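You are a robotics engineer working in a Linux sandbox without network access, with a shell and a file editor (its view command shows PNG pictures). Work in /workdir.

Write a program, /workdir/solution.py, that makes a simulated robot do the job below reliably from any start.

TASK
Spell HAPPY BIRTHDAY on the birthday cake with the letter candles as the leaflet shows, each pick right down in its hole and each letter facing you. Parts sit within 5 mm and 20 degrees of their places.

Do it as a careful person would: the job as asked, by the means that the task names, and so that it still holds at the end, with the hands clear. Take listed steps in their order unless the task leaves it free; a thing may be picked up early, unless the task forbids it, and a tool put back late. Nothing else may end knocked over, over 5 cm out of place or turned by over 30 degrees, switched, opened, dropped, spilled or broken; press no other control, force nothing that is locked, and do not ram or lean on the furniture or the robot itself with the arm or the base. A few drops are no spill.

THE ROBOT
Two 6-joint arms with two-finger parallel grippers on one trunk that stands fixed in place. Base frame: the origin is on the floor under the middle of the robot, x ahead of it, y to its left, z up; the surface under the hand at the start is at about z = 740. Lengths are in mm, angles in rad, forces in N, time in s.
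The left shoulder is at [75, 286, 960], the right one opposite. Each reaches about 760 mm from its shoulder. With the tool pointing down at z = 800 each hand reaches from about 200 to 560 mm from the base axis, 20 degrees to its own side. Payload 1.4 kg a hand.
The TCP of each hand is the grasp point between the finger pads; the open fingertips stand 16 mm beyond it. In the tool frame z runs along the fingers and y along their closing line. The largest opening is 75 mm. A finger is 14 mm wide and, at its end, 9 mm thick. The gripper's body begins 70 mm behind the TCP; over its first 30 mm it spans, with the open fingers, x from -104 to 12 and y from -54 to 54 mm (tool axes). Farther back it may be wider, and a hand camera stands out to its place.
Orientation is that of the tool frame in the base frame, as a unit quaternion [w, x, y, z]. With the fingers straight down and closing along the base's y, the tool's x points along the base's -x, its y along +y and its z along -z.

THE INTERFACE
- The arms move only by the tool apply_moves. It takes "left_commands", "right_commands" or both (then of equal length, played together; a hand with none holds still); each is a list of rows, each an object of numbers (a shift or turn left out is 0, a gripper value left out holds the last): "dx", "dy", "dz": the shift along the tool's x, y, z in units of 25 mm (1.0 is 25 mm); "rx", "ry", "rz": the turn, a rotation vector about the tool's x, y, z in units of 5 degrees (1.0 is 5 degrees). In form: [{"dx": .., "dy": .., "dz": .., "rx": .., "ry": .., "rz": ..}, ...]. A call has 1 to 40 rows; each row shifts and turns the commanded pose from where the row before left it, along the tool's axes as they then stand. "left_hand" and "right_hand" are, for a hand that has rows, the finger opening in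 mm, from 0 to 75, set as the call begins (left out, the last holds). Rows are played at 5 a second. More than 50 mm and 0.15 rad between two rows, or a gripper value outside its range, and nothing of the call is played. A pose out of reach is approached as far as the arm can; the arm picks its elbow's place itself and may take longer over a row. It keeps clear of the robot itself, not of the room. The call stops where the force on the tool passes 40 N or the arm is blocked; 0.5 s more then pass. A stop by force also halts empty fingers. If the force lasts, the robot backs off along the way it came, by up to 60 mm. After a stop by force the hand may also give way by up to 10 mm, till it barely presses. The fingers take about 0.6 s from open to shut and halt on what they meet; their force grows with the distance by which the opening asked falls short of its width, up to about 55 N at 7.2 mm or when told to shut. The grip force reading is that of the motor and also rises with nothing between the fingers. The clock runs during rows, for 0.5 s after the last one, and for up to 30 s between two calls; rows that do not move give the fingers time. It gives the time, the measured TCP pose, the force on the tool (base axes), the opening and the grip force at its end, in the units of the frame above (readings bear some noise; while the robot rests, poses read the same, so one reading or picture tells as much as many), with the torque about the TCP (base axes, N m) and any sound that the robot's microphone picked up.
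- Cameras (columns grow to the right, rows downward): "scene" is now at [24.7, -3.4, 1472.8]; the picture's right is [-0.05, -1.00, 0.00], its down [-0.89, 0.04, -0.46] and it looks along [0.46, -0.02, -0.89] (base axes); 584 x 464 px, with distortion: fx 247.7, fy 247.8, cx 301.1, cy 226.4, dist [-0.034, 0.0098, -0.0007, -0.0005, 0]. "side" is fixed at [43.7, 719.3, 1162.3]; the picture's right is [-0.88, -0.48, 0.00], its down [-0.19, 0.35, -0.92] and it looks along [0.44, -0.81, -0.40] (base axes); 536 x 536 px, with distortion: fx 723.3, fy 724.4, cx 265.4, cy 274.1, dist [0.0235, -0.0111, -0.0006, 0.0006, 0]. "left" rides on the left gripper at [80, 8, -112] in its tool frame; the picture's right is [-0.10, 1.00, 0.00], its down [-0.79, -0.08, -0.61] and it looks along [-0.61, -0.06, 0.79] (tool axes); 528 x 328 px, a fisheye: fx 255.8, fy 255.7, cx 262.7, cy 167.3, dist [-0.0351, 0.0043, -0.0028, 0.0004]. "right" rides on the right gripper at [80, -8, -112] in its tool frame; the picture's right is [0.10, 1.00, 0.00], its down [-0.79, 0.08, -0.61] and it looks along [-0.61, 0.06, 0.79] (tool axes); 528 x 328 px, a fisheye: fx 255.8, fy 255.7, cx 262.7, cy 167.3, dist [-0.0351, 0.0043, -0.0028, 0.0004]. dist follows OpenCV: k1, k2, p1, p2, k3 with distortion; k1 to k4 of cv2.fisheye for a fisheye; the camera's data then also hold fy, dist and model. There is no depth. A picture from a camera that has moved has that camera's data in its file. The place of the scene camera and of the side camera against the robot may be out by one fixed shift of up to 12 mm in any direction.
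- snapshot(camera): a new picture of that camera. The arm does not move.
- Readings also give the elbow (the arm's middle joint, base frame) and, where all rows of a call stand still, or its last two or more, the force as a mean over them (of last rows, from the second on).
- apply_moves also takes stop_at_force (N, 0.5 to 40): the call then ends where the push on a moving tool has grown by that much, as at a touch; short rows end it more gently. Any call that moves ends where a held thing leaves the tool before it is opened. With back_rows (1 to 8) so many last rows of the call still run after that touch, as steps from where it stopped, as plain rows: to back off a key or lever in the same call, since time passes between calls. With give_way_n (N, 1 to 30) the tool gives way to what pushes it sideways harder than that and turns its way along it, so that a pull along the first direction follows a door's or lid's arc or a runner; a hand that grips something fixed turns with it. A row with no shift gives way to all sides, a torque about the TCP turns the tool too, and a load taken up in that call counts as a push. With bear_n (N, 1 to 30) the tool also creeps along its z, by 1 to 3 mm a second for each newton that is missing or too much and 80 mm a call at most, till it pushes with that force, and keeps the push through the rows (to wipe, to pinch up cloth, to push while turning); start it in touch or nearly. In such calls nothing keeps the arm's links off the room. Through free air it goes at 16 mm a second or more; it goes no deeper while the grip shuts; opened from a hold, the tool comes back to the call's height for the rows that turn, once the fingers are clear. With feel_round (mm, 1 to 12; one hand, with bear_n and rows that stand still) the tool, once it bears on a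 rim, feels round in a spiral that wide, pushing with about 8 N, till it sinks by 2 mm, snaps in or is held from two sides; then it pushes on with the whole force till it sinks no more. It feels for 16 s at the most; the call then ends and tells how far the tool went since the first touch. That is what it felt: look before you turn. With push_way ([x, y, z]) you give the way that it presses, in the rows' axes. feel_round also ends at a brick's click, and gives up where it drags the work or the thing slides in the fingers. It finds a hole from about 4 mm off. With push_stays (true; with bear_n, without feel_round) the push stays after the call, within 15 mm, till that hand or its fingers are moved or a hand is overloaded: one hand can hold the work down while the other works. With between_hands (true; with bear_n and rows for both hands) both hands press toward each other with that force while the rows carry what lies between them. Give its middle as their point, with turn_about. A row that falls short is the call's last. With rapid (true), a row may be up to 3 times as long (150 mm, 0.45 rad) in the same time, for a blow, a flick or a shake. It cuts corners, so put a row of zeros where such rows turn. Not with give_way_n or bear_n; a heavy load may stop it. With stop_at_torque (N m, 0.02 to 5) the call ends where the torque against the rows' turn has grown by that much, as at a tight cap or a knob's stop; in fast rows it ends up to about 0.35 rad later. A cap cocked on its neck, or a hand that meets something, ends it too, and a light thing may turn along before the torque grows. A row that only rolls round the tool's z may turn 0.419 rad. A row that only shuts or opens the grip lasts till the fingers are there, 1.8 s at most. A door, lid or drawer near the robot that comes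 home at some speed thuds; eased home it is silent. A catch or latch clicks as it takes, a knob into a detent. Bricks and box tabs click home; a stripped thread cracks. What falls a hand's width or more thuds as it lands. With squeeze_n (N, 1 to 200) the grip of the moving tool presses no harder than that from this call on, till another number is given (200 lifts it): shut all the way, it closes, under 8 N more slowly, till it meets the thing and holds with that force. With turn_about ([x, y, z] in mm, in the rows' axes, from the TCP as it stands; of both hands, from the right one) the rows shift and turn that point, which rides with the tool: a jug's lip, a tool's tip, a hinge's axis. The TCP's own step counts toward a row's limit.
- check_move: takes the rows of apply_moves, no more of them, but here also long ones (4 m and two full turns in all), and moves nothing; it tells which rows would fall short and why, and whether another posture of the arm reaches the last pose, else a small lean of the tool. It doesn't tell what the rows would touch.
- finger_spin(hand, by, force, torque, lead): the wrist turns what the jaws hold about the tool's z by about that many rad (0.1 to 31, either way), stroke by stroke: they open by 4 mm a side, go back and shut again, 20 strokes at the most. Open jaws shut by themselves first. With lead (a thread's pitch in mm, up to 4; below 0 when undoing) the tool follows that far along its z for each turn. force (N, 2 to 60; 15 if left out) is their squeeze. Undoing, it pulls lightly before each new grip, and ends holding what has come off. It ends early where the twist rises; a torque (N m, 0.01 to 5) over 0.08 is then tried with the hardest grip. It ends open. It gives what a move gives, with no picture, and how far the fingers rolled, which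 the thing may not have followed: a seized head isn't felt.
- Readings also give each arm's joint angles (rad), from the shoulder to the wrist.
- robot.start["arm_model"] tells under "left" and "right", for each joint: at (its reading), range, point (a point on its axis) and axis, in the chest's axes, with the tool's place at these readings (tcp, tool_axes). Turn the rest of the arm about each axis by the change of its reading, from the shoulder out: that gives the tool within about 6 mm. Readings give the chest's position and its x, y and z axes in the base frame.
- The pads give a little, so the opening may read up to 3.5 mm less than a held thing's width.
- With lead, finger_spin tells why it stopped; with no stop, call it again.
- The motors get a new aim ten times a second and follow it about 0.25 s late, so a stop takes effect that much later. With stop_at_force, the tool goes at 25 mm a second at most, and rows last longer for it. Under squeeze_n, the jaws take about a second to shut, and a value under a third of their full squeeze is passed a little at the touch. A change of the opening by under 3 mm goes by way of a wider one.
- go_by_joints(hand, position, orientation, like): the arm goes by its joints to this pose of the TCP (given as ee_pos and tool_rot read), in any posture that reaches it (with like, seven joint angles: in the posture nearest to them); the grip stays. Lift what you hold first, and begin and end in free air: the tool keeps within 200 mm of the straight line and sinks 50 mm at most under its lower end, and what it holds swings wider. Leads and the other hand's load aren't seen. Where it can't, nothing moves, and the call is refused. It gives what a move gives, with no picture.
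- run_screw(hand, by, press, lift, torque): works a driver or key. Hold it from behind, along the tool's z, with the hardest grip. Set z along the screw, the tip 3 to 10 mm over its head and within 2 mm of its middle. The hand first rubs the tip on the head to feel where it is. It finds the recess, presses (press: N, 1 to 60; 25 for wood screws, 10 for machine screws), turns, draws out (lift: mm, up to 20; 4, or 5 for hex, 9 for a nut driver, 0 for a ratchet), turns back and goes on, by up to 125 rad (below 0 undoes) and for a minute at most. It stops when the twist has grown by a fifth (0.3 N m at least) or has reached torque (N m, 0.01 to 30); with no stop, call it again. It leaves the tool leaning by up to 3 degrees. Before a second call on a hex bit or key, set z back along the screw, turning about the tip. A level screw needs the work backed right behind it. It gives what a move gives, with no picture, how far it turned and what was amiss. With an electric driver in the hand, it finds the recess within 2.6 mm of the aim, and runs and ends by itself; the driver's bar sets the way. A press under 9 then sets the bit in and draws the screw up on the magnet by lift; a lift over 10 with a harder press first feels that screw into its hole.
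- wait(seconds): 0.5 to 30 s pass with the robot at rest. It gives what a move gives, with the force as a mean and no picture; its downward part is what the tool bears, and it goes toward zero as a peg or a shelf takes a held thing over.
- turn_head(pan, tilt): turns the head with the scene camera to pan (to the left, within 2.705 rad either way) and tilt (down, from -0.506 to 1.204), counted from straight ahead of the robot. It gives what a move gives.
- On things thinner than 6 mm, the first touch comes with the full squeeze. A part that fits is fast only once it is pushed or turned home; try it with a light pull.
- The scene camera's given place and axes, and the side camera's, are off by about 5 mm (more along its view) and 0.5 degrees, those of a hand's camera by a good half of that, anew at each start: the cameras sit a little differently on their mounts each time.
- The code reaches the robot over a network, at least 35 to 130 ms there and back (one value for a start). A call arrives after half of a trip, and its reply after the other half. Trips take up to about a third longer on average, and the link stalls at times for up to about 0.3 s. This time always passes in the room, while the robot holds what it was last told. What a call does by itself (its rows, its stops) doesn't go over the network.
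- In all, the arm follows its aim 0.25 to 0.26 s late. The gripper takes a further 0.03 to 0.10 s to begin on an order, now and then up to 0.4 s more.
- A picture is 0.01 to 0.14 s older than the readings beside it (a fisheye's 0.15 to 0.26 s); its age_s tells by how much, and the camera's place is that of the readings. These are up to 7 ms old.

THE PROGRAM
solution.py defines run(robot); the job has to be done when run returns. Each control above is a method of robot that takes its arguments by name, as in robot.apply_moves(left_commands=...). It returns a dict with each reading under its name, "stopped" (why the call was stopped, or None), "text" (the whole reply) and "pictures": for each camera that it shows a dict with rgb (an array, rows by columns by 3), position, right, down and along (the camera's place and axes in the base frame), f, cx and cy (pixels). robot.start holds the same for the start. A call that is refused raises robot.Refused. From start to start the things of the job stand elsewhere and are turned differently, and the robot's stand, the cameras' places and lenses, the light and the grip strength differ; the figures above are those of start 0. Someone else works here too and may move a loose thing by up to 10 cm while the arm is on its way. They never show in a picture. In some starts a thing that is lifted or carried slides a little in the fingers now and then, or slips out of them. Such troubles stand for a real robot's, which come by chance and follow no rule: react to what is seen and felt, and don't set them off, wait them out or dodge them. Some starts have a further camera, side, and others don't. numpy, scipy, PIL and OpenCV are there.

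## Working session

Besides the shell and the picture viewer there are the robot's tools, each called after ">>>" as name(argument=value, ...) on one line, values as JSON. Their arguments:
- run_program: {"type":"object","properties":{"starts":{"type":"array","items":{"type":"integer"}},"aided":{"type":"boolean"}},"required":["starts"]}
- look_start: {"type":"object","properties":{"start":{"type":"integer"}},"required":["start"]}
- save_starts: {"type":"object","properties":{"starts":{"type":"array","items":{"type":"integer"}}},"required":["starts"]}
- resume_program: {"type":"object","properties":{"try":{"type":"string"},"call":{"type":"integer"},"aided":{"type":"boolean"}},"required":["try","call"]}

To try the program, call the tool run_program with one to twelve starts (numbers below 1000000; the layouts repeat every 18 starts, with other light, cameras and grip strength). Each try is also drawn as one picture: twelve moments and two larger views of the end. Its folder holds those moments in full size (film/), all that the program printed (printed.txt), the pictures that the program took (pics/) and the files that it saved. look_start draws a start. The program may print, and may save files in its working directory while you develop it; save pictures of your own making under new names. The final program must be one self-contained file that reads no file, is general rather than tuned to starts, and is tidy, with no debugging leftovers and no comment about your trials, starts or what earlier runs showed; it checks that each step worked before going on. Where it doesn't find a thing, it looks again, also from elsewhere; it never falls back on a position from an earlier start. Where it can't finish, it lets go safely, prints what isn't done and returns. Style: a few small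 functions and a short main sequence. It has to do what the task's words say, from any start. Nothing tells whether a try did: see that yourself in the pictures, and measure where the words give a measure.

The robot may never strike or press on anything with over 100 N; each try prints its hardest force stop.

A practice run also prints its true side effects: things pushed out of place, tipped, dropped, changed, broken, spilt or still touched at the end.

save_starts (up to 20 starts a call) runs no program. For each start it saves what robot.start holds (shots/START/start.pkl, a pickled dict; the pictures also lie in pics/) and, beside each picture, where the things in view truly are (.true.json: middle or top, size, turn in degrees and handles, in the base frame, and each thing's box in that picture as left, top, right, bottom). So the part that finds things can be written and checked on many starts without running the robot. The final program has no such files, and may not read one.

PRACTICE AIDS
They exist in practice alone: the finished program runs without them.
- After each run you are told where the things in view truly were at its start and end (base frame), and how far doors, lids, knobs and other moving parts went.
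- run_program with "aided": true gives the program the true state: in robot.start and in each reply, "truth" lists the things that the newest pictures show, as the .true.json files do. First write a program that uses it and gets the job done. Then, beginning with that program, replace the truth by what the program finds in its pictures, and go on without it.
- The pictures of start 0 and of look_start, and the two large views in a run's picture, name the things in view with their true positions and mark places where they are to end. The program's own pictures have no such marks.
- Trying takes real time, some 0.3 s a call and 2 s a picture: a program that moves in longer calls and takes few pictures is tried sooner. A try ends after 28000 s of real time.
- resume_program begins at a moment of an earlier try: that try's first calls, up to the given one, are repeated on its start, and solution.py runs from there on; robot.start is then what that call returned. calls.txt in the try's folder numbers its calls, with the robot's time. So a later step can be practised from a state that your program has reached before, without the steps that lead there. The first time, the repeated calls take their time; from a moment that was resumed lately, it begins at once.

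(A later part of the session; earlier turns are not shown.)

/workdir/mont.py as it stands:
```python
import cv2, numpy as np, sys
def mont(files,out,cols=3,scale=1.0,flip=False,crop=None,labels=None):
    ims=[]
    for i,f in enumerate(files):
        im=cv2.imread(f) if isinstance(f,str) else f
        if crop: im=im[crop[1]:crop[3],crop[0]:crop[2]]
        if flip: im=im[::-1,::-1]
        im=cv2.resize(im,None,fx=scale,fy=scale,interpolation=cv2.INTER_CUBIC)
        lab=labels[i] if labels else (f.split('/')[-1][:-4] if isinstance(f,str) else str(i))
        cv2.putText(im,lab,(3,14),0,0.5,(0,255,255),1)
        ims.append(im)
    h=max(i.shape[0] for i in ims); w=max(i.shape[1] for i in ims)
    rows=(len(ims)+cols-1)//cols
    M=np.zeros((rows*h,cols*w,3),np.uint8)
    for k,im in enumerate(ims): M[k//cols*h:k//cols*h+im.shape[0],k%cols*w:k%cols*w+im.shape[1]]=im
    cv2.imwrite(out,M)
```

View /workdir/v/a.png

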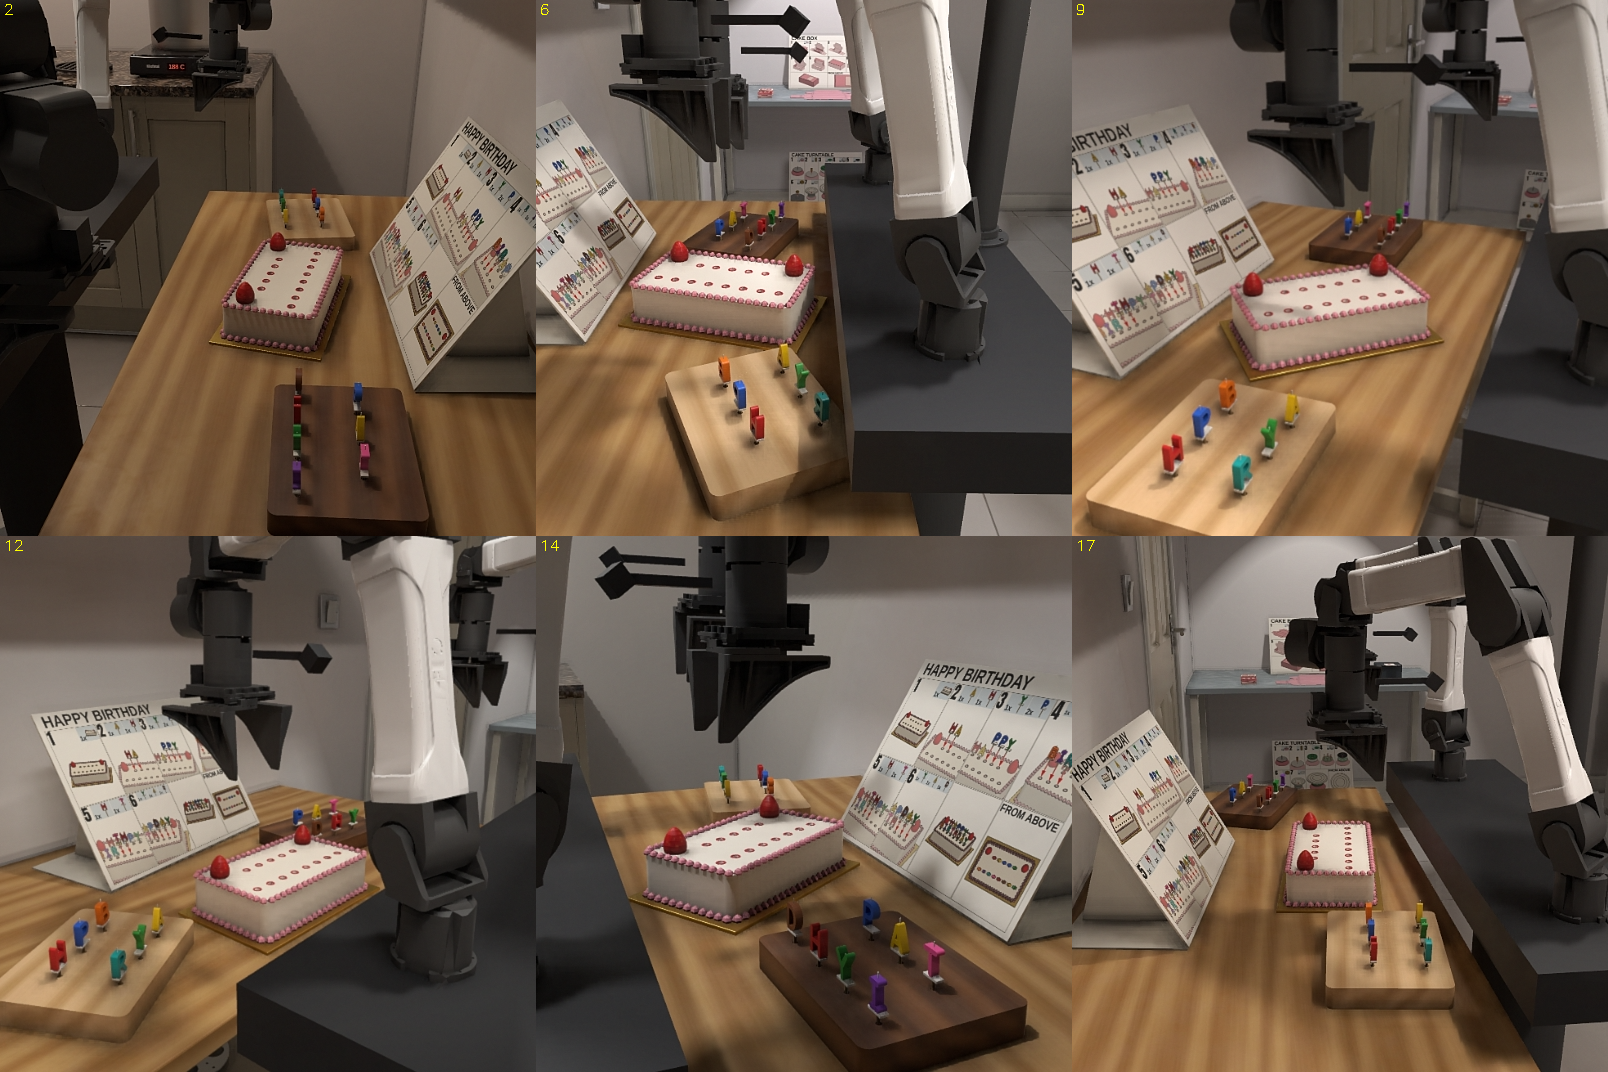

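>>> run_program(starts=[2], aided=true)

```text
start 2: the program ran to its end; ended at 46 s after 47 calls; force stops 1, the hardest at 66 N; side effects: none; picture: runs/004_start2/film.png
truly, at the start (base frame, mm): birthday cake middle [471.0, 18.0, 785.0], turned 79.0 degrees; red letter candle middle [505.0, -304.0, 779.0], turned -88.0 degrees; yellow letter candle middle [452.0, 281.0, 779.0], turned -81.0 degrees; blue letter candle middle [514.0, 344.0, 779.0], turned -81.0 degrees; blue letter candle middle [574.0, -273.0, 779.0], turned -87.0 degrees; green letter candle middle [444.0, 332.0, 779.0], turned -81.0 degrees; orange letter candle middle [523.0, 292.0, 779.0], turned -81.0 degrees; purple letter candle middle [509.0, -406.0, 779.0], turned -88.0 degrees; teal letter candle middle [436.0, 384.0, 779.0], turned -81.0 degrees; pink letter candle middle [578.0, -377.0, 779.0], turned -88.0 degrees; red letter candle middle [505.0, 395.0, 779.0], turned -81.0 degrees; brown letter candle middle [503.0, -250.0, 779.0], turned -87.0 degrees; yellow letter candle middle [576.0, -325.0, 779.0], turned -88.0 degrees; green letter candle middle [507.0, -354.0, 779.0], turned -88.0 degrees; pale candle block middle [494.0, 340.0, 755.0], turned -81.0 degrees; dark candle block middle [556.0, -327.0, 755.0], turned -88.0 degrees
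truly, at the end (base frame, mm): birthday cake middle [522.0, -7.0, 785.0], turned 62.0 degrees; red letter candle middle [505.0, -304.0, 779.0], turned -88.0 degrees; yellow letter candle middle [452.0, 281.0, 779.0], turned -81.0 degrees; blue letter candle middle [514.0, 344.0, 779.0], turned -81.0 degrees; blue letter candle middle [574.0, -273.0, 779.0], turned -87.0 degrees; green letter candle middle [444.0, 332.0, 779.0], turned -81.0 degrees; orange letter candle middle [523.0, 292.0, 779.0], turned -81.0 degrees; purple letter candle middle [509.0, -406.0, 779.0], turned -88.0 degrees; teal letter candle middle [436.0, 384.0, 779.0], turned -81.0 degrees; pink letter candle middle [578.0, -377.0, 779.0], turned -88.0 degrees; red letter candle middle [505.0, 395.0, 779.0], turned -81.0 degrees; brown letter candle middle [503.0, -250.0, 779.0], turned -87.0 degrees; yellow letter candle middle [576.0, -325.0, 779.0], turned -88.0 degrees; green letter candle middle [507.0, -354.0, 779.0], turned -88.0 degrees; pale candle block middle [494.0, 340.0, 755.0], turned -81.0 degrees; candle leaflet middle [754.0, 24.0, 873.0], turned -90.0 degrees
 the tool's z of: [2.443, -1.745]
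chest position: [-0.1, 0.3, 960.1]
chest axes: [[1.0, 0.0, 0.0], [0.0, 1.0, 0.0], [0.0, 0.0, 1.0]]
head pan, tilt: [0.037, 1.082]
stopped in row 1 (left hand): the force on the tool changed by as much as was asked; the commanded pose now lies on the row's line, as far along as the tool got
left t 30.2 err [-1.   1.  -2.3] [-1.4, 0.0, -1.0] None 
left t 32.6 err [-26.4  10.2   3. ] [-14.8, 4.5, 1.5] None 
left t 34.0 err [-1.   3.1 -4.2] [7.2, -2.6, -2.1] None 
left t 35.4 err [ 0.3  4.2 -5.5] [-3.7, 1.8, -1.9] None 
{'name': 'birthday cake', 'centre': [512.0, -1.0, 785.0], 'size': [270.0, 170.0, 90.0], 'yaw': 66.0, 'tilt': 0, 'foot_top_z': [740.0, 830.0]}
left t 36.6 err [-0.3  0.3 -1.8] [-8.9, 3.9, -1.5] None 
left t 38.0 err [1.2 0.8 2.3] [1.3, 0.0, 4.2] None 
left t 39.4 err [-1.   1.1 49.5] [1.2, -0.6, -0.5] stopped in row 1 (left hand): the force on the tool changed by as much as was asked; the commanded pose now lies on the row's line, as far along as the tool got 
t: 39.4
left_ee_pos: [459.8, 143.3, 794.5]
left_tool_rot: [-0.002, 0.001, 1.0, 0.003]
left_wrist_force: [1.2, -0.6, -0.5]
left_torque: [0.04, 0.04, -0.01]
left_width: 0.3
left_grip_force: 38.4
left_joint angles: [0.34, 0.941, 0.0, 1.197, 1.009, 1.574, 0.339]
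left_elbow: [278.1, 222.0, 1117.6]
right_ee_pos: [260.8, -466.8, 979.4]
right_tool_rot: [-0.001, 0.002, 1.0, -0.006]
right_wrist_force: [0.6, 0.4, 0.2]
right_torque: [-0.02, 0.0, -0.01]
right_width: 74.9
right_grip_force: 0.1
right_joint angles: [-0.592, 0.086, 0.0, 1.738, 1.311, 1.581, -0.588]
right_elbow: [94.6, -322.4, 1221.2]
left joints allow a turn about the tool's z of: [2.443, -1.745]
chest position: [-0.1, 0.3, 960.1]
chest axes: [[1.0, 0.0, 0.0], [0.0, 1.0, 0.0], [0.0, 0.0, 1.0]]
head pan, tilt: [0.037, 1.082]
stopped in row 1 (left hand): the force on the tool changed by as much as was asked; the commanded pose now lies on the row's line, as far along as the tool got
left t 40.5 err [-0.1 -0.2 -1.5] [-10.1, 3.8, 1.2] None 
left t 43.2 err [-32.1  20.1   3. ] [-5.5, 2.8, -1.5] stopped in row 8 (left hand): the force on the tool passed its limit at 66 N (the readings are from after the stop); the commanded pose is now the measured one 
left t 44.5 err [-21.4  13.7  13.2] [6.2, -1.7, -2.0] None 
left t 46.0 err [-18.9  13.5  11. ] [-7.8, 2.1, -1.3] None 
{'name': 'birthday cake', 'centre': [522.0, -7.0, 785.0], 'size': [270.0, 170.0, 90.0], 'yaw': 62.0, 'tilt': 0, 'foot_top_z': [740.0, 830.0]}
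```

```bash
cd /workdir; grep -E "^(left t|\{)" runs/004_start2/printed.txt | cut -c1-170; ls runs/004_start2/pics/*.png | xargs -n1 basename | tr '\n' ' '; python3 -c "
from mont import *
import glob
d='runs/004_start2/pics/'
f=sorted(glob.glob(d+'*left.png'))[1:6]
mont(f[1:],'v/a.png',flip=True,cols=2,scale=1.5)
f=sorted(glob.glob(d+'*side.png'))[1:]
mont(f,'v/b.png',cols=3,scale=0.9)
"
```

```text
left t 3.9 err [-1.   0.5 -0.1] [-3.2, 2.9, -1.4] None 
left t 5.4 err [-0.7 -0.7  1. ] [-7.0, 2.5, -2.0] None 
left t 7.3 err [-0.3  0.4  2. ] [2.1, -0.7, 0.3] None 
left t 8.9 err [-2.8 -1.1  0.1] [-5.1, 1.7, 0.3] None 
left t 10.6 err [-1.2  0.7 -2.2] [8.1, -2.9, 3.8] None 
left t 13.2 err [-1.7  1.7 -4.8] [7.3, -2.7, 1.6] None 
left t 14.6 err [-3.   1.8 -3.5] [0.2, 0.3, 0.7] None 
{'name': 'birthday cake', 'centre': [471.0, 18.0, 785.0], 'size': [270.0, 170.0, 90.0], 'yaw': 79.0, 'tilt': 0, 'foot_top_z': [740.0, 830.0]}
{'name': 'birthday cake', 'centre': [471.0, 18.0, 785.0], 'size': [270.0, 170.0, 90.0], 'yaw': 79.0, 'tilt': 0, 'foot_top_z': [740.0, 830.0]}
left t 15.9 err [-2.8  0.9 -5.2] [5.1, -2.9, -0.5] None 
left t 17.4 err [-1.   0.2  2.2] [-0.7, 1.5, 2.3] None 
left t 18.8 err [-1.4 -0.3 47.9] [4.4, -1.3, -1.0] stopped in row 1 (left hand): the force on the tool changed by as much as was asked; the commanded pose now lies on the
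left t 19.9 err [-1.7  0.8 -2.5] [0.1, 1.3, 0.6] None 
left t 22.2 err [-19.6   8.1   0.8] [-6.4, 3.0, 1.2] None 
left t 23.6 err [-0.1  2.6 -4.9] [7.0, -3.3, -2.1] None 
left t 25.1 err [-2.   2.2 -6.1] [-5.5, 2.1, -0.7] None 
{'name': 'birthday cake', 'centre': [495.0, 8.0, 785.0], 'size': [270.0, 170.0, 90.0], 'yaw': 72.0, 'tilt': 0, 'foot_top_z': [740.0, 830.0]}
left t 26.3 err [-0.7  0.8 -2.3] [-4.1, 1.3, -0.2] None 
left t 27.7 err [-0.5  0.1  2.1] [-3.1, 1.3, 3.0] None 
left t 29.1 err [-1.   0.1 48.2] [4.8, -2.4, 0.6] stopped in row 1 (left hand): the force on the tool changed by as much as was asked; the commanded pose now lies on the 
left t 30.2 err [-1.   1.  -2.3] [-1.4, 0.0, -1.0] None 
left t 32.6 err [-26.4  10.2   3. ] [-14.8, 4.5, 1.5] None 
left t 34.0 err [-1.   3.1 -4.2] [7.2, -2.6, -2.1] None 
left t 35.4 err [ 0.3  4.2 -5.5] [-3.7, 1.8, -1.9] None 
{'name': 'birthday cake', 'centre': [512.0, -1.0, 785.0], 'size': [270.0, 170.0, 90.0], 'yaw': 66.0, 'tilt': 0, 'foot_top_z': [740.0, 830.0]}
left t 36.6 err [-0.3  0.3 -1.8] [-8.9, 3.9, -1.5] None 
left t 38.0 err [1.2 0.8 2.3] [1.3, 0.0, 4.2] None 
left t 39.4 err [-1.   1.1 49.5] [1.2, -0.6, -0.5] stopped in row 1 (left hand): the force on the tool changed by as much as was asked; the commanded pose now lies on the
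left t 40.5 err [-0.1 -0.2 -1.5] [-10.1, 3.8, 1.2] None 
left t 43.2 err [-32.1  20.1   3. ] [-5.5, 2.8, -1.5] stopped in row 8 (left hand): the force on the tool passed its limit at 66 N (the readings are from after the stop);
left t 44.5 err [-21.4  13.7  13.2] [6.2, -1.7, -2.0] None 
left t 46.0 err [-18.9  13.5  11. ] [-7.8, 2.1, -1.3] None 
{'name': 'birthday cake', 'centre': [522.0, -7.0, 785.0], 'size': [270.0, 170.0, 90.0], 'yaw': 62.0, 'tilt': 0, 'foot_top_z': [740.0, 830.0]}
000_left.png 000_right.png 000_scene.png 000_side.png 002_left.png 005_left.png 007_left.png 009_left.png 012_left.png 015_scene.png 016_scene.png 020_side.png 021_left.png 025_side.png 029_scene.png 033_side.png 034_left.png 038_side.png 041_scene.png 045_side.png 046_left.png 050_side.png 053_scene.png 
```

View /workdir/v/a.png

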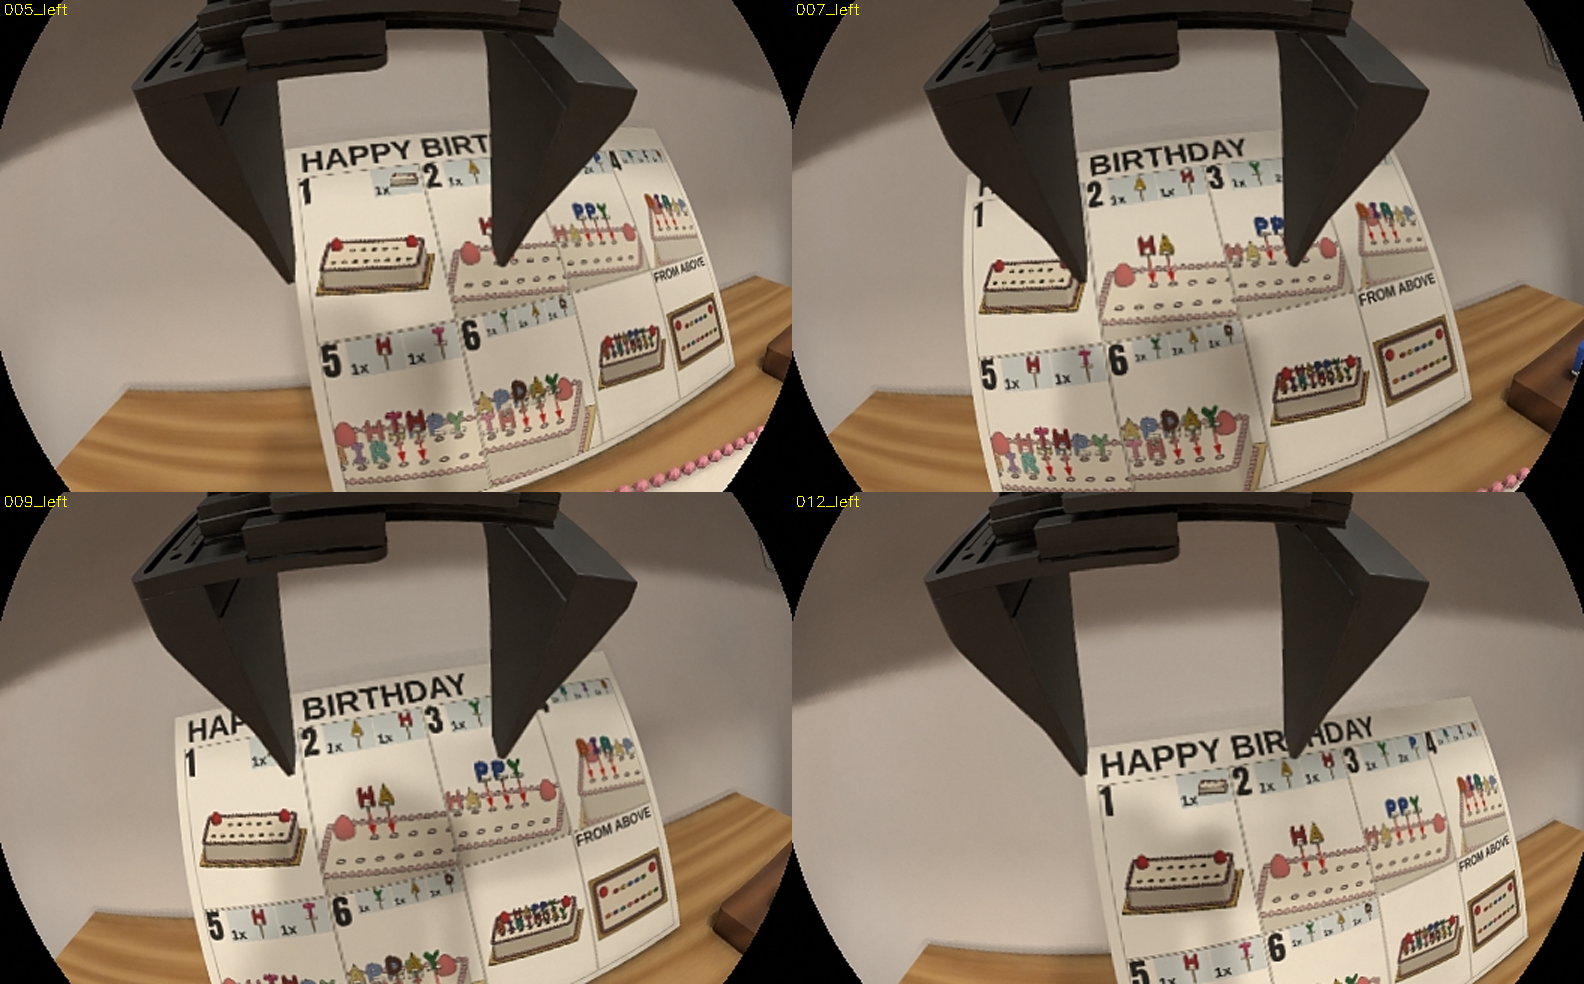

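View /workdir/v/b.png

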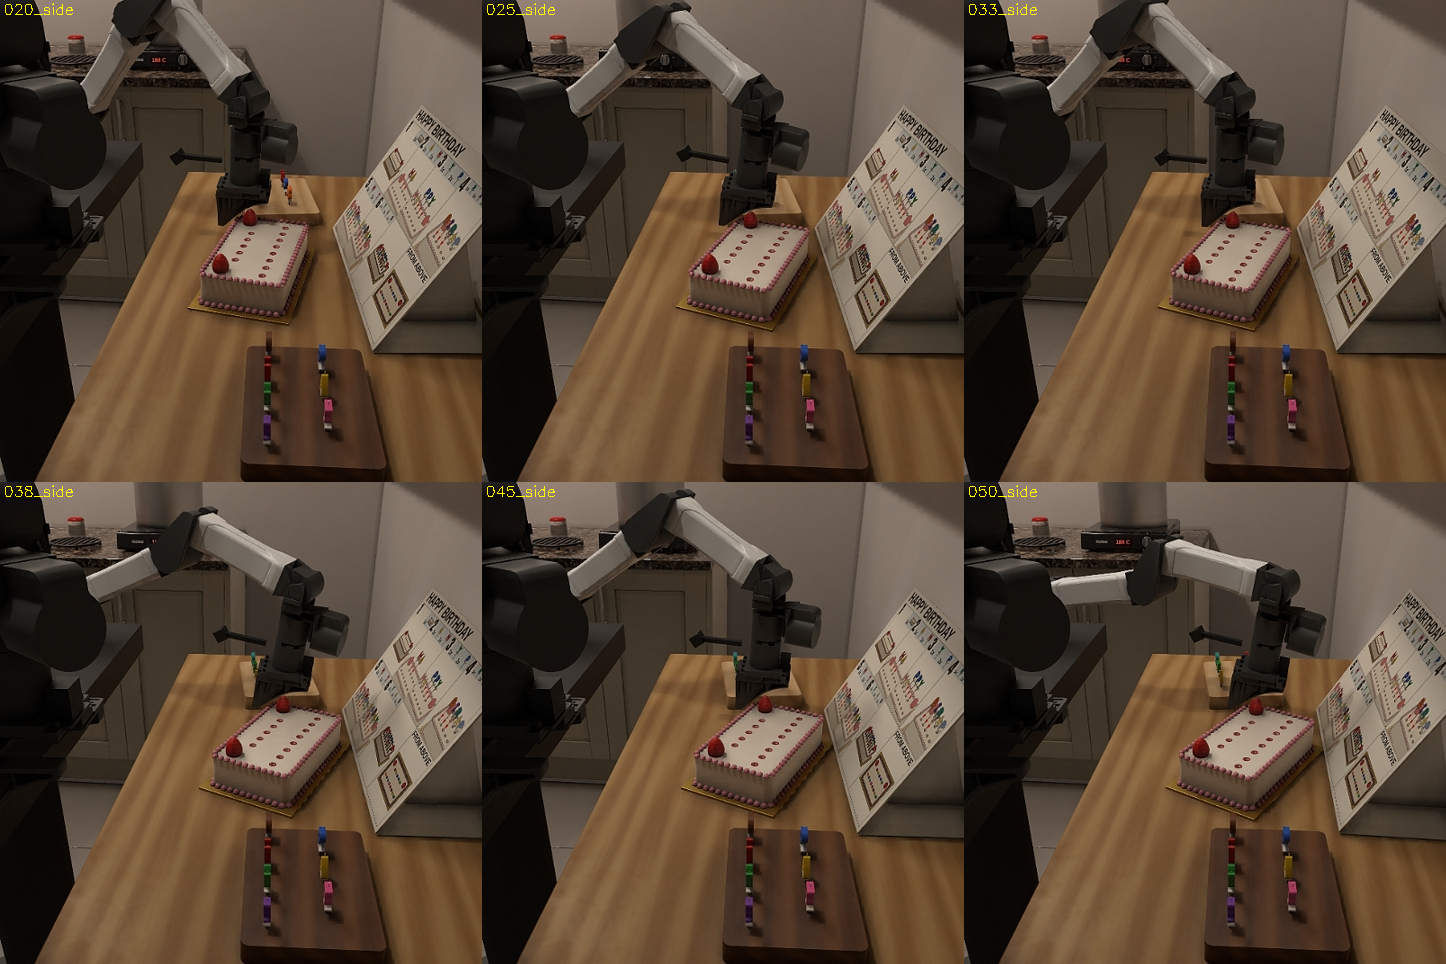

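```bash
cd /workdir
cat > geo.py <<'EOF'
import numpy as np, cv2, json, pickle, glob
from scipy.spatial.transform import Rotation as Rot
def loadpic(path):
    p=json.load(open(path+'.json')); p['rgb']=cv2.imread(path+'.png')[:,:,::-1].copy()
    for k in ('position','right','down','along','dist'): p[k]=np.array(p[k],float)
    return p
def campose(p):
    R=np.stack([p['right'],p['down'],p['along']],1); u,_,v=np.linalg.svd(R); return u@v, np.array(p['position'],float)
def projc(p,X):
    X=np.asarray(X,float); k=p['dist']
    x,y,z=X[...,0],X[...,1],X[...,2]
    if p['model']=='fisheye':
        r=np.hypot(x,y)+1e-9; t=np.arctan2(r,z); t2=t*t
        s=t*(1+t2*(k[0]+t2*(k[1]+t2*(k[2]+t2*k[3]))))/r; u,v=x*s,y*s
    else:
        x,y=x/z,y/z; r2=x*x+y*y; s=1+r2*(k[0]+r2*(k[1]+r2*k[4]))
        u=x*s+2*k[2]*x*y+k[3]*(r2+2*x*x); v=y*s+k[2]*(r2+2*y*y)+2*k[3]*x*y
    return np.stack([u*p['f']+p['cx'],v*p['fy']+p['cy']],-1)
def proj(p,X,pose=None):
    R,t=pose or campose(p); return projc(p,(np.asarray(X,float)-t)@R)
def rays(p,uv):
    uv=np.asarray(uv,float).reshape(-1,1,2); K=np.array([[p['f'],0,p['cx']],[0,p['fy'],p['cy']],[0,0,1]])
    if p['model']=='fisheye': n=cv2.fisheye.undistortPoints(uv,K,np.array(p['dist'],float))
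    else: n=cv2.undistortPoints(uv,K,np.array(p['dist'],float))
    d=np.c_[n.reshape(-1,2),np.ones(len(n))]; return d/np.linalg.norm(d,axis=1,keepdims=True)
def onplane(p,uv,z,pose=None):
    R,t=pose or campose(p); d=rays(p,uv)@R.T; return t+d*((z-t[2])/d[:,2])[:,None]
def warp(p,P,pose=None,img=None):
    uv=proj(p,P,pose).astype(np.float32); return cv2.remap(p['rgb'] if img is None else img,uv[...,0],uv[...,1],cv2.INTER_CUBIC)
def rz(a): return Rot.from_euler('z',a,degrees=True).as_matrix()
def ry(a): return Rot.from_euler('y',a,degrees=True).as_matrix()
def rx(a): return Rot.from_euler('x',a,degrees=True).as_matrix()
def truth(s):
    th={}
    for f in glob.glob(f'shots/{s}/pics/*.true.json'):
        for t in json.load(open(f))['things']: th[(t['name'],tuple(t['centre']))]=t
    return list(th.values())
def named(th,n): return [t for t in th if n in t['name']]
EOF
python3 -c "
from geo import *
from mont import *
ims=[]
for s in range(18):
    p=loadpic(f'shots/{s}/pics/000_scene')
    X,Y=np.meshgrid(np.arange(850,50,-3.),np.arange(700,-700,-3.),indexing='ij')
    im=warp(p,np.stack([X,Y,X*0+740],-1))[:,:,::-1].copy()
    f=lambda x,y:(int((700-y)/3),int((850-x)/3))
    for t in truth(s):
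        c=np.array(t['centre']);R=rz(t['yaw']);h=np.array(t['size'])/2
        pts=[f(*(c+R@(h*[a,b,0]))[:2]) for a,b in((1,1),(1,-1),(-1,-1),(-1,1))]
        cv2.polylines(im,[np.array(pts)],True,(0,255,0),1)
        if 'cake' in t['name']: cv2.circle(im,f(*c[:2]),53,(255,255,0),1)
    for x in range(100,900,100): cv2.line(im,f(x,700),f(x,660),(0,0,255),1)
    ims.append(im)
mont(ims[:12],'v/a.png',cols=3); mont(ims[12:],'v/b.png',cols=3,labels=[str(i) for i in range(12,18)])
"
```

```text
(no output)
```

View /workdir/v/a.png

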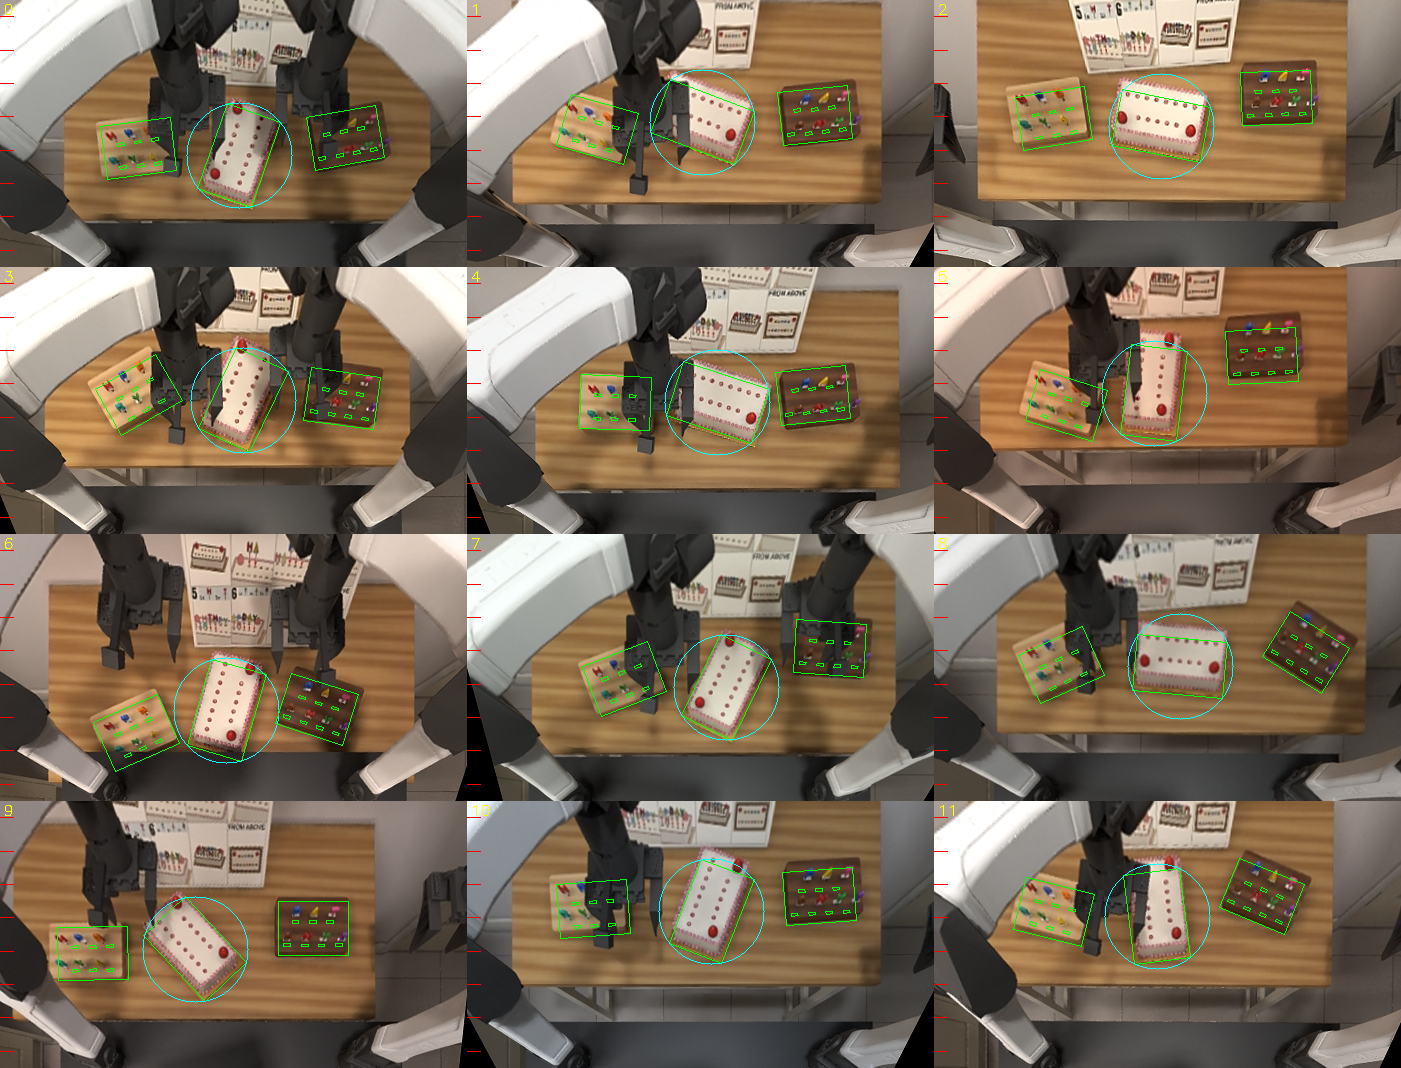

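View /workdir/v/b.png

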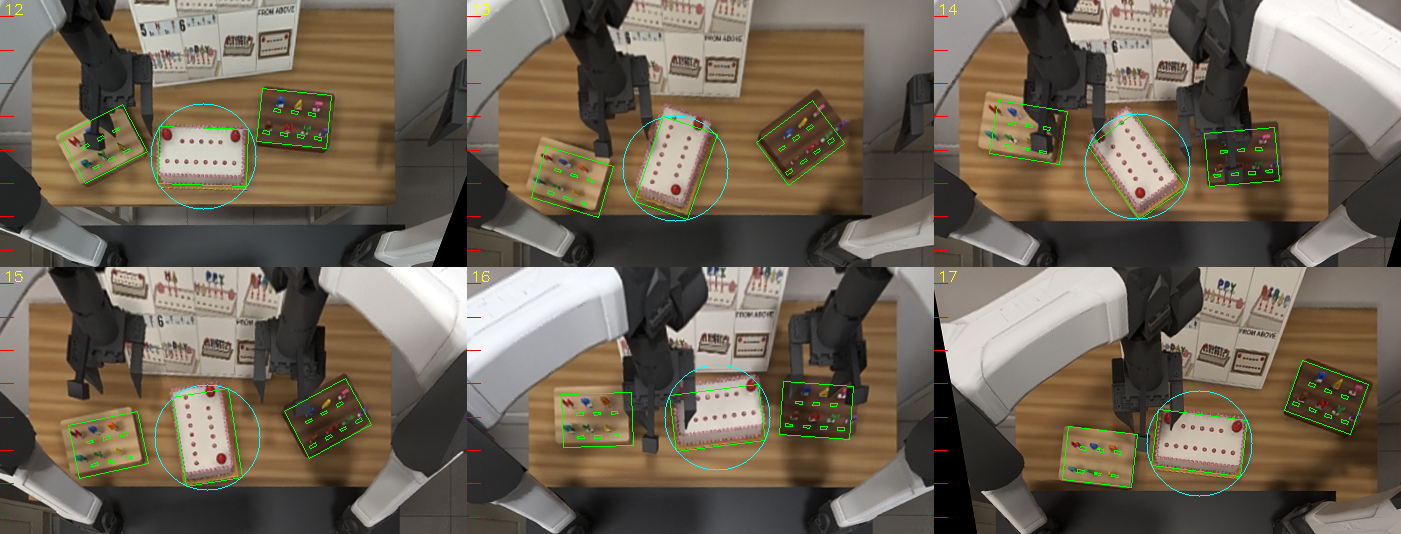

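```bash
cd /workdir; cat > exp_base.py <<'EOF'
import numpy as np, time, pickle
from scipy.spatial.transform import Rotation as Rot

def quat(q): return Rot.from_quat([q[1],q[2],q[3],q[0]]).as_matrix()
DOWN=np.diag([-1.,1,-1])
def rz(a): return Rot.from_euler('z',a,degrees=True).as_matrix()
def ry(a): return Rot.from_euler('y',a,degrees=True).as_matrix()
def rx(a): return Rot.from_euler('x',a,degrees=True).as_matrix()
def att(yaw,lean=0,roll=0): return rz(yaw)@rx(roll)@ry(-lean)@DOWN
np.set_printoptions(precision=1,suppress=True,linewidth=200)
class X:
    def __init__(s,robot):
        s.r=robot; s.o=st=robot.start; s.log=[]
        s.cmd={h:(np.array(st[h+'_ee_pos']),quat(st[h+'_tool_rot'])) for h in ('left','right')}
        s.log.append(('start',st))
    def pos(s,h): return np.array(s.o[h+'_ee_pos'])
    def rot(s,h): return quat(s.o[h+'_tool_rot'])
    def rows(s,h,path):
        p0,R0=s.cmd[h]; rows=[]
        for p,R in path:
            d=R0.T@(np.array(p,float)-p0)/25; r=np.degrees(Rot.from_matrix(R0.T@R).as_rotvec())/5
            rows.append(dict(dx=d[0],dy=d[1],dz=d[2],rx=r[0],ry=r[1],rz=r[2])); p0,R0=np.array(p,float),R
        s.cmd[h]=(p0,R0); return rows
    def play(s,paths,**kw):
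        s.o=o=s.r.apply_moves(**{h+'_commands':s.rows(h,p) for h,p in paths.items()},**kw)
        extra=[l for l in o['text'].split('\n') if not l.startswith(('t:','left_','right_','chest','head','left joints allow','right joints allow'))]
        for h in paths:
            print(h,o['t'],'at',s.pos(h),'err',s.pos(h)-s.cmd[h][0],np.degrees(Rot.from_matrix(s.rot(h)@s.cmd[h][1].T).as_rotvec()),'F',o[h+'_wrist_force'],'w',o[h+'_width'],o[h+'_grip_force'],extra or '')
        s.log.append(('move',o,dict(s.cmd)))
        if extra and (o['stopped'] or 'short' in o['text']):
            for h in paths: s.cmd[h]=(s.pos(h),s.cmd[h][1])
        return o
    def go(s,step=30,hold=0,n=1,**kw):
        T={h:kw.pop(h) for h in ('left','right') if h in kw}
        for h,(p,R) in T.items():
            p0,R0=s.cmd[h]
            n=int(max(n,np.ceil(np.linalg.norm(p-p0)/step),np.ceil(Rot.from_matrix(R0.T@R).magnitude()/0.13)))
        P={}
        for h,(p,R) in T.items():
            p0,R0=s.cmd[h]; rv=Rot.from_matrix(R0.T@R).as_rotvec(); p=np.array(p,float)
            P[h]=[(p0+(p-p0)*(i+1)/n,R0@Rot.from_rotvec(rv*(i+1)/n).as_matrix()) for i in range(n)]+[(p,R)]*hold
        return s.play(P,**kw)
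    def snap(s,c):
        o=s.r.snapshot(camera=c); s.log.append(('snap',c,o,s.o,dict(s.cmd))); return o
    def thing(s,n,cam='scene'):
        t=[t for t in s.snap(cam)['truth'] if n in t['name']][0]; print(t['name'],t['centre'],t['yaw']); return np.array(t['centre']),t['yaw']
    def save(s): pickle.dump(s.log,open('log.pkl','wb'))
EOF
cat exp_base.py > solution.py; cat >> solution.py <<'EOF'
def run(robot):
    x=X(robot)
    try: main(x)
    finally: x.save()
def main(x):
    rng=np.random.default_rng(0)
    park={'left':([260,460,980],DOWN),'right':([260,-460,980],DOWN)}
    x.go(**park)
    for h,sg in (('left',1),('right',-1)):
        x.go(**{h:([400,sg*150,900],att(0)),h+'_hand':8})
        c,yaw=x.thing('cake')
        for i in range(26):
            ps=-sg*rng.uniform(-20,110) if i<14 else -sg*90+rng.uniform(-5,5)
            p=np.array([c[0]+rng.uniform(-50,40),c[1]+rng.uniform(-90,90),rng.uniform(865,910)])
            x.go(hold=1,**{h:(p,att(ps,rng.uniform(0,25)))}); x.snap(h)
        x.go(**{h:([400,sg*150,900],att(-sg*90,20))})
        x.go(**{h:park[h]})
    # turning test, on the board's edge
    for k in range(2):
        c,yaw=x.thing('cake')
        a0=min(((yaw+90*j)%360 for j in range(4)),key=lambda a:abs(a-70)); half=135 if round((a0-yaw)/90)%2==0 else 85
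        def pose(a,r,z,sg):
            return (np.array([c[0],c[1],z])+sg*r*np.array([np.cos(np.radians(a)),np.sin(np.radians(a)),0]),att(a-90,0,-sg*15))
        x.go(left=pose(a0,half+22,880,1),right=pose(a0,half+22,880,-1),left_hand=0,right_hand=0)
        x.go(left=pose(a0,half+22,775,1),right=pose(a0,half+22,775,-1),step=20)
        x.snap('side');x.snap('left');x.snap('right')
        x.go(left=pose(a0,half+22,752,1),right=pose(a0,half+22,752,-1),step=6)
        x.snap('side');x.snap('left');x.snap('right')
        x.go(left=pose(a0,half-15,752,1),right=pose(a0,half-15,752,-1),step=6)
        x.snap('side');x.snap('left');x.snap('right')
        for j in range(2):
            x.play({h:[pose(a,half-15,752,sg) for a in np.linspace(a0+j*30,a0+j*30+30,11)[1:]] for h,sg in (('left',1),('right',-1))})
            x.thing('cake','side')
        a1=a0+60
        x.go(left=pose(a1,half+22,757,1),right=pose(a1,half+22,757,-1),step=10)
        x.go(left=pose(a1,half+22,880,1),right=pose(a1,half+22,880,-1))
    x.go(**park)
    x.thing('cake')
EOF
```

```text
(no output)
```

>>> run_program(starts=[2], aided=true)

```text
start 2: the program crashed; ended at 128 s after 150 calls; force stops 2, the hardest at 41 N; side effects: bd cake is still touched; picture: runs/005_start2/film.png
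truly, at the start (base frame, mm): birthday cake middle [471.0, 18.0, 785.0], turned 79.0 degrees; red letter candle middle [505.0, -304.0, 779.0], turned -88.0 degrees; yellow letter candle middle [452.0, 281.0, 779.0], turned -81.0 degrees; blue letter candle middle [514.0, 344.0, 779.0], turned -81.0 degrees; blue letter candle middle [574.0, -273.0, 779.0], turned -87.0 degrees; green letter candle middle [444.0, 332.0, 779.0], turned -81.0 degrees; orange letter candle middle [523.0, 292.0, 779.0], turned -81.0 degrees; purple letter candle middle [509.0, -406.0, 779.0], turned -88.0 degrees; teal letter candle middle [436.0, 384.0, 779.0], turned -81.0 degrees; pink letter candle middle [578.0, -377.0, 779.0], turned -88.0 degrees; red letter candle middle [505.0, 395.0, 779.0], turned -81.0 degrees; brown letter candle middle [503.0, -250.0, 779.0], turned -87.0 degrees; yellow letter candle middle [576.0, -325.0, 779.0], turned -88.0 degrees; green letter candle middle [507.0, -354.0, 779.0], turned -88.0 degrees; pale candle block middle [494.0, 340.0, 755.0], turned -81.0 degrees; dark candle block middle [556.0, -327.0, 755.0], turned -88.0 degrees
truly, at the end (base frame, mm): birthday cake middle [540.0, -2.0, 785.0], turned 103.0 degrees; red letter candle middle [505.0, -304.0, 779.0], turned -88.0 degrees; yellow letter candle middle [452.0, 281.0, 779.0], turned -81.0 degrees; blue letter candle middle [514.0, 344.0, 779.0], turned -81.0 degrees; blue letter candle middle [574.0, -273.0, 779.0], turned -87.0 degrees; green letter candle middle [444.0, 332.0, 779.0], turned -81.0 degrees; orange letter candle middle [523.0, 292.0, 779.0], turned -81.0 degrees; purple letter candle middle [509.0, -406.0, 779.0], turned -88.0 degrees; teal letter candle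 middle [436.0, 384.0, 779.0], turned -81.0 degrees; pink letter candle middle [578.0, -377.0, 779.0], turned -88.0 degrees; brown letter candle middle [503.0, -250.0, 779.0], turned -87.0 degrees; yellow letter candle middle [576.0, -325.0, 779.0], turned -88.0 degrees; green letter candle middle [507.0, -354.0, 779.0], turned -88.0 degrees; dark candle block middle [556.0, -327.0, 755.0], turned -88.0 degrees; pale candle block middle [494.0, 340.0, 755.0], turned -81.0 degrees; candle leaflet middle [736.0, 31.0, 873.0], turned -85.0 degrees
 at 41 N', 'stopped in row 6 (right hand): the force on the tool passed its limit at 41 N (the readings are from after the stop); the commanded pose is now the measured one']
left 122.7 at [512.1 146.2 764. ] err [ 7.4 -4.8 12. ] [ -4.  -14.8  -5.5] F [-4.4, 0.2, 4.0] w 0.0 0.0 ['stops so far: 2, the hardest at 41 N']
right 122.7 at [ 565.8 -207.1  780.5] err [ -9.5 -52.1  28.5] [ -8.  -22.2 -41.4] F [-3.6, -0.6, 0.5] w 0.1 0.1 ['stops so far: 2, the hardest at 41 N']
left 125.2 at [513.6 133.7 764.7] err [ 0.6 18.8 12.7] [ -0.7 -13.3  -4.6] F [-4.4, 6.4, 4.9] w 0.0 0.1 ['stops so far: 2, the hardest at 41 N']
right 125.2 at [ 585.4 -176.6  778.3] err [ 18.4 -57.7  26.3] [ -7.7 -22.5 -41.1] F [-2.2, -1.6, 0.9] w 0.1 0.0 ['stops so far: 2, the hardest at 41 N']
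left 127.6 at [506.5 130.7 766. ] err [48.3 44.9 14. ] [  3.2 -19.3 -11.1] F [4.0, 8.0, 8.5] w 0.0 0.1 ["right hand out of reach, approached as far as the arm can: row 7 (row 7: the arm can't take that pose from this posture; short by 3.0 mm and 0.035 rad)", 'stops so far: 2, the hardest at 41 N']
right 127.6 at [ 623.6 -186.1  798.6] err [  1.8 -96.3  46.6] [ -5.2 -24.  -51.6] F [-2.2, 0.8, 2.7] w 0.1 0.0 ["right hand out of reach, approached as far as the arm can: row 7 (row 7: the arm can't take that pose from this posture; short by 3.0 mm and 0.035 rad)", 'stops so far: 2, the hardest at 41 N']
birthday cake [540.0, -2.0, 785.0] 103.0
Traceback (most recent call last):
  File "solution.py", line 50, in run
    try: main(x)
         ~~~~^^^
  File "solution.py", line 79, in main
    x.play({h:[pose(a,half-15,752,sg) for a in np.linspace(a0+j*30,a0+j*30+30,11)[1:]] for h,sg in (('left',1),('right',-1))})
    ~~~~~~^^^^^^^^^^^^^^^^^^^^^^^^^^^^^^^^^^^^^^^^^^^^^^^^^^^^^^^^^^^^^^^^^^^^^^^^^^^^^^^^^^^^^^^^^^^^^^^^^^^^^^^^^^^^^^^^^^^^
  File "solution.py", line 25, in play
    s.o=o=s.r.apply_moves(**{h+'_commands':s.rows(h,p) for h,p in paths.items()},**kw)
          ~~~~~~~~~~~~~~~^^^^^^^^^^^^^^^^^^^^^^^^^^^^^^^^^^^^^^^^^^^^^^^^^^^^^^^^^^^^^
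Refused: row 1 steps farther than a row can; nothing moved
```

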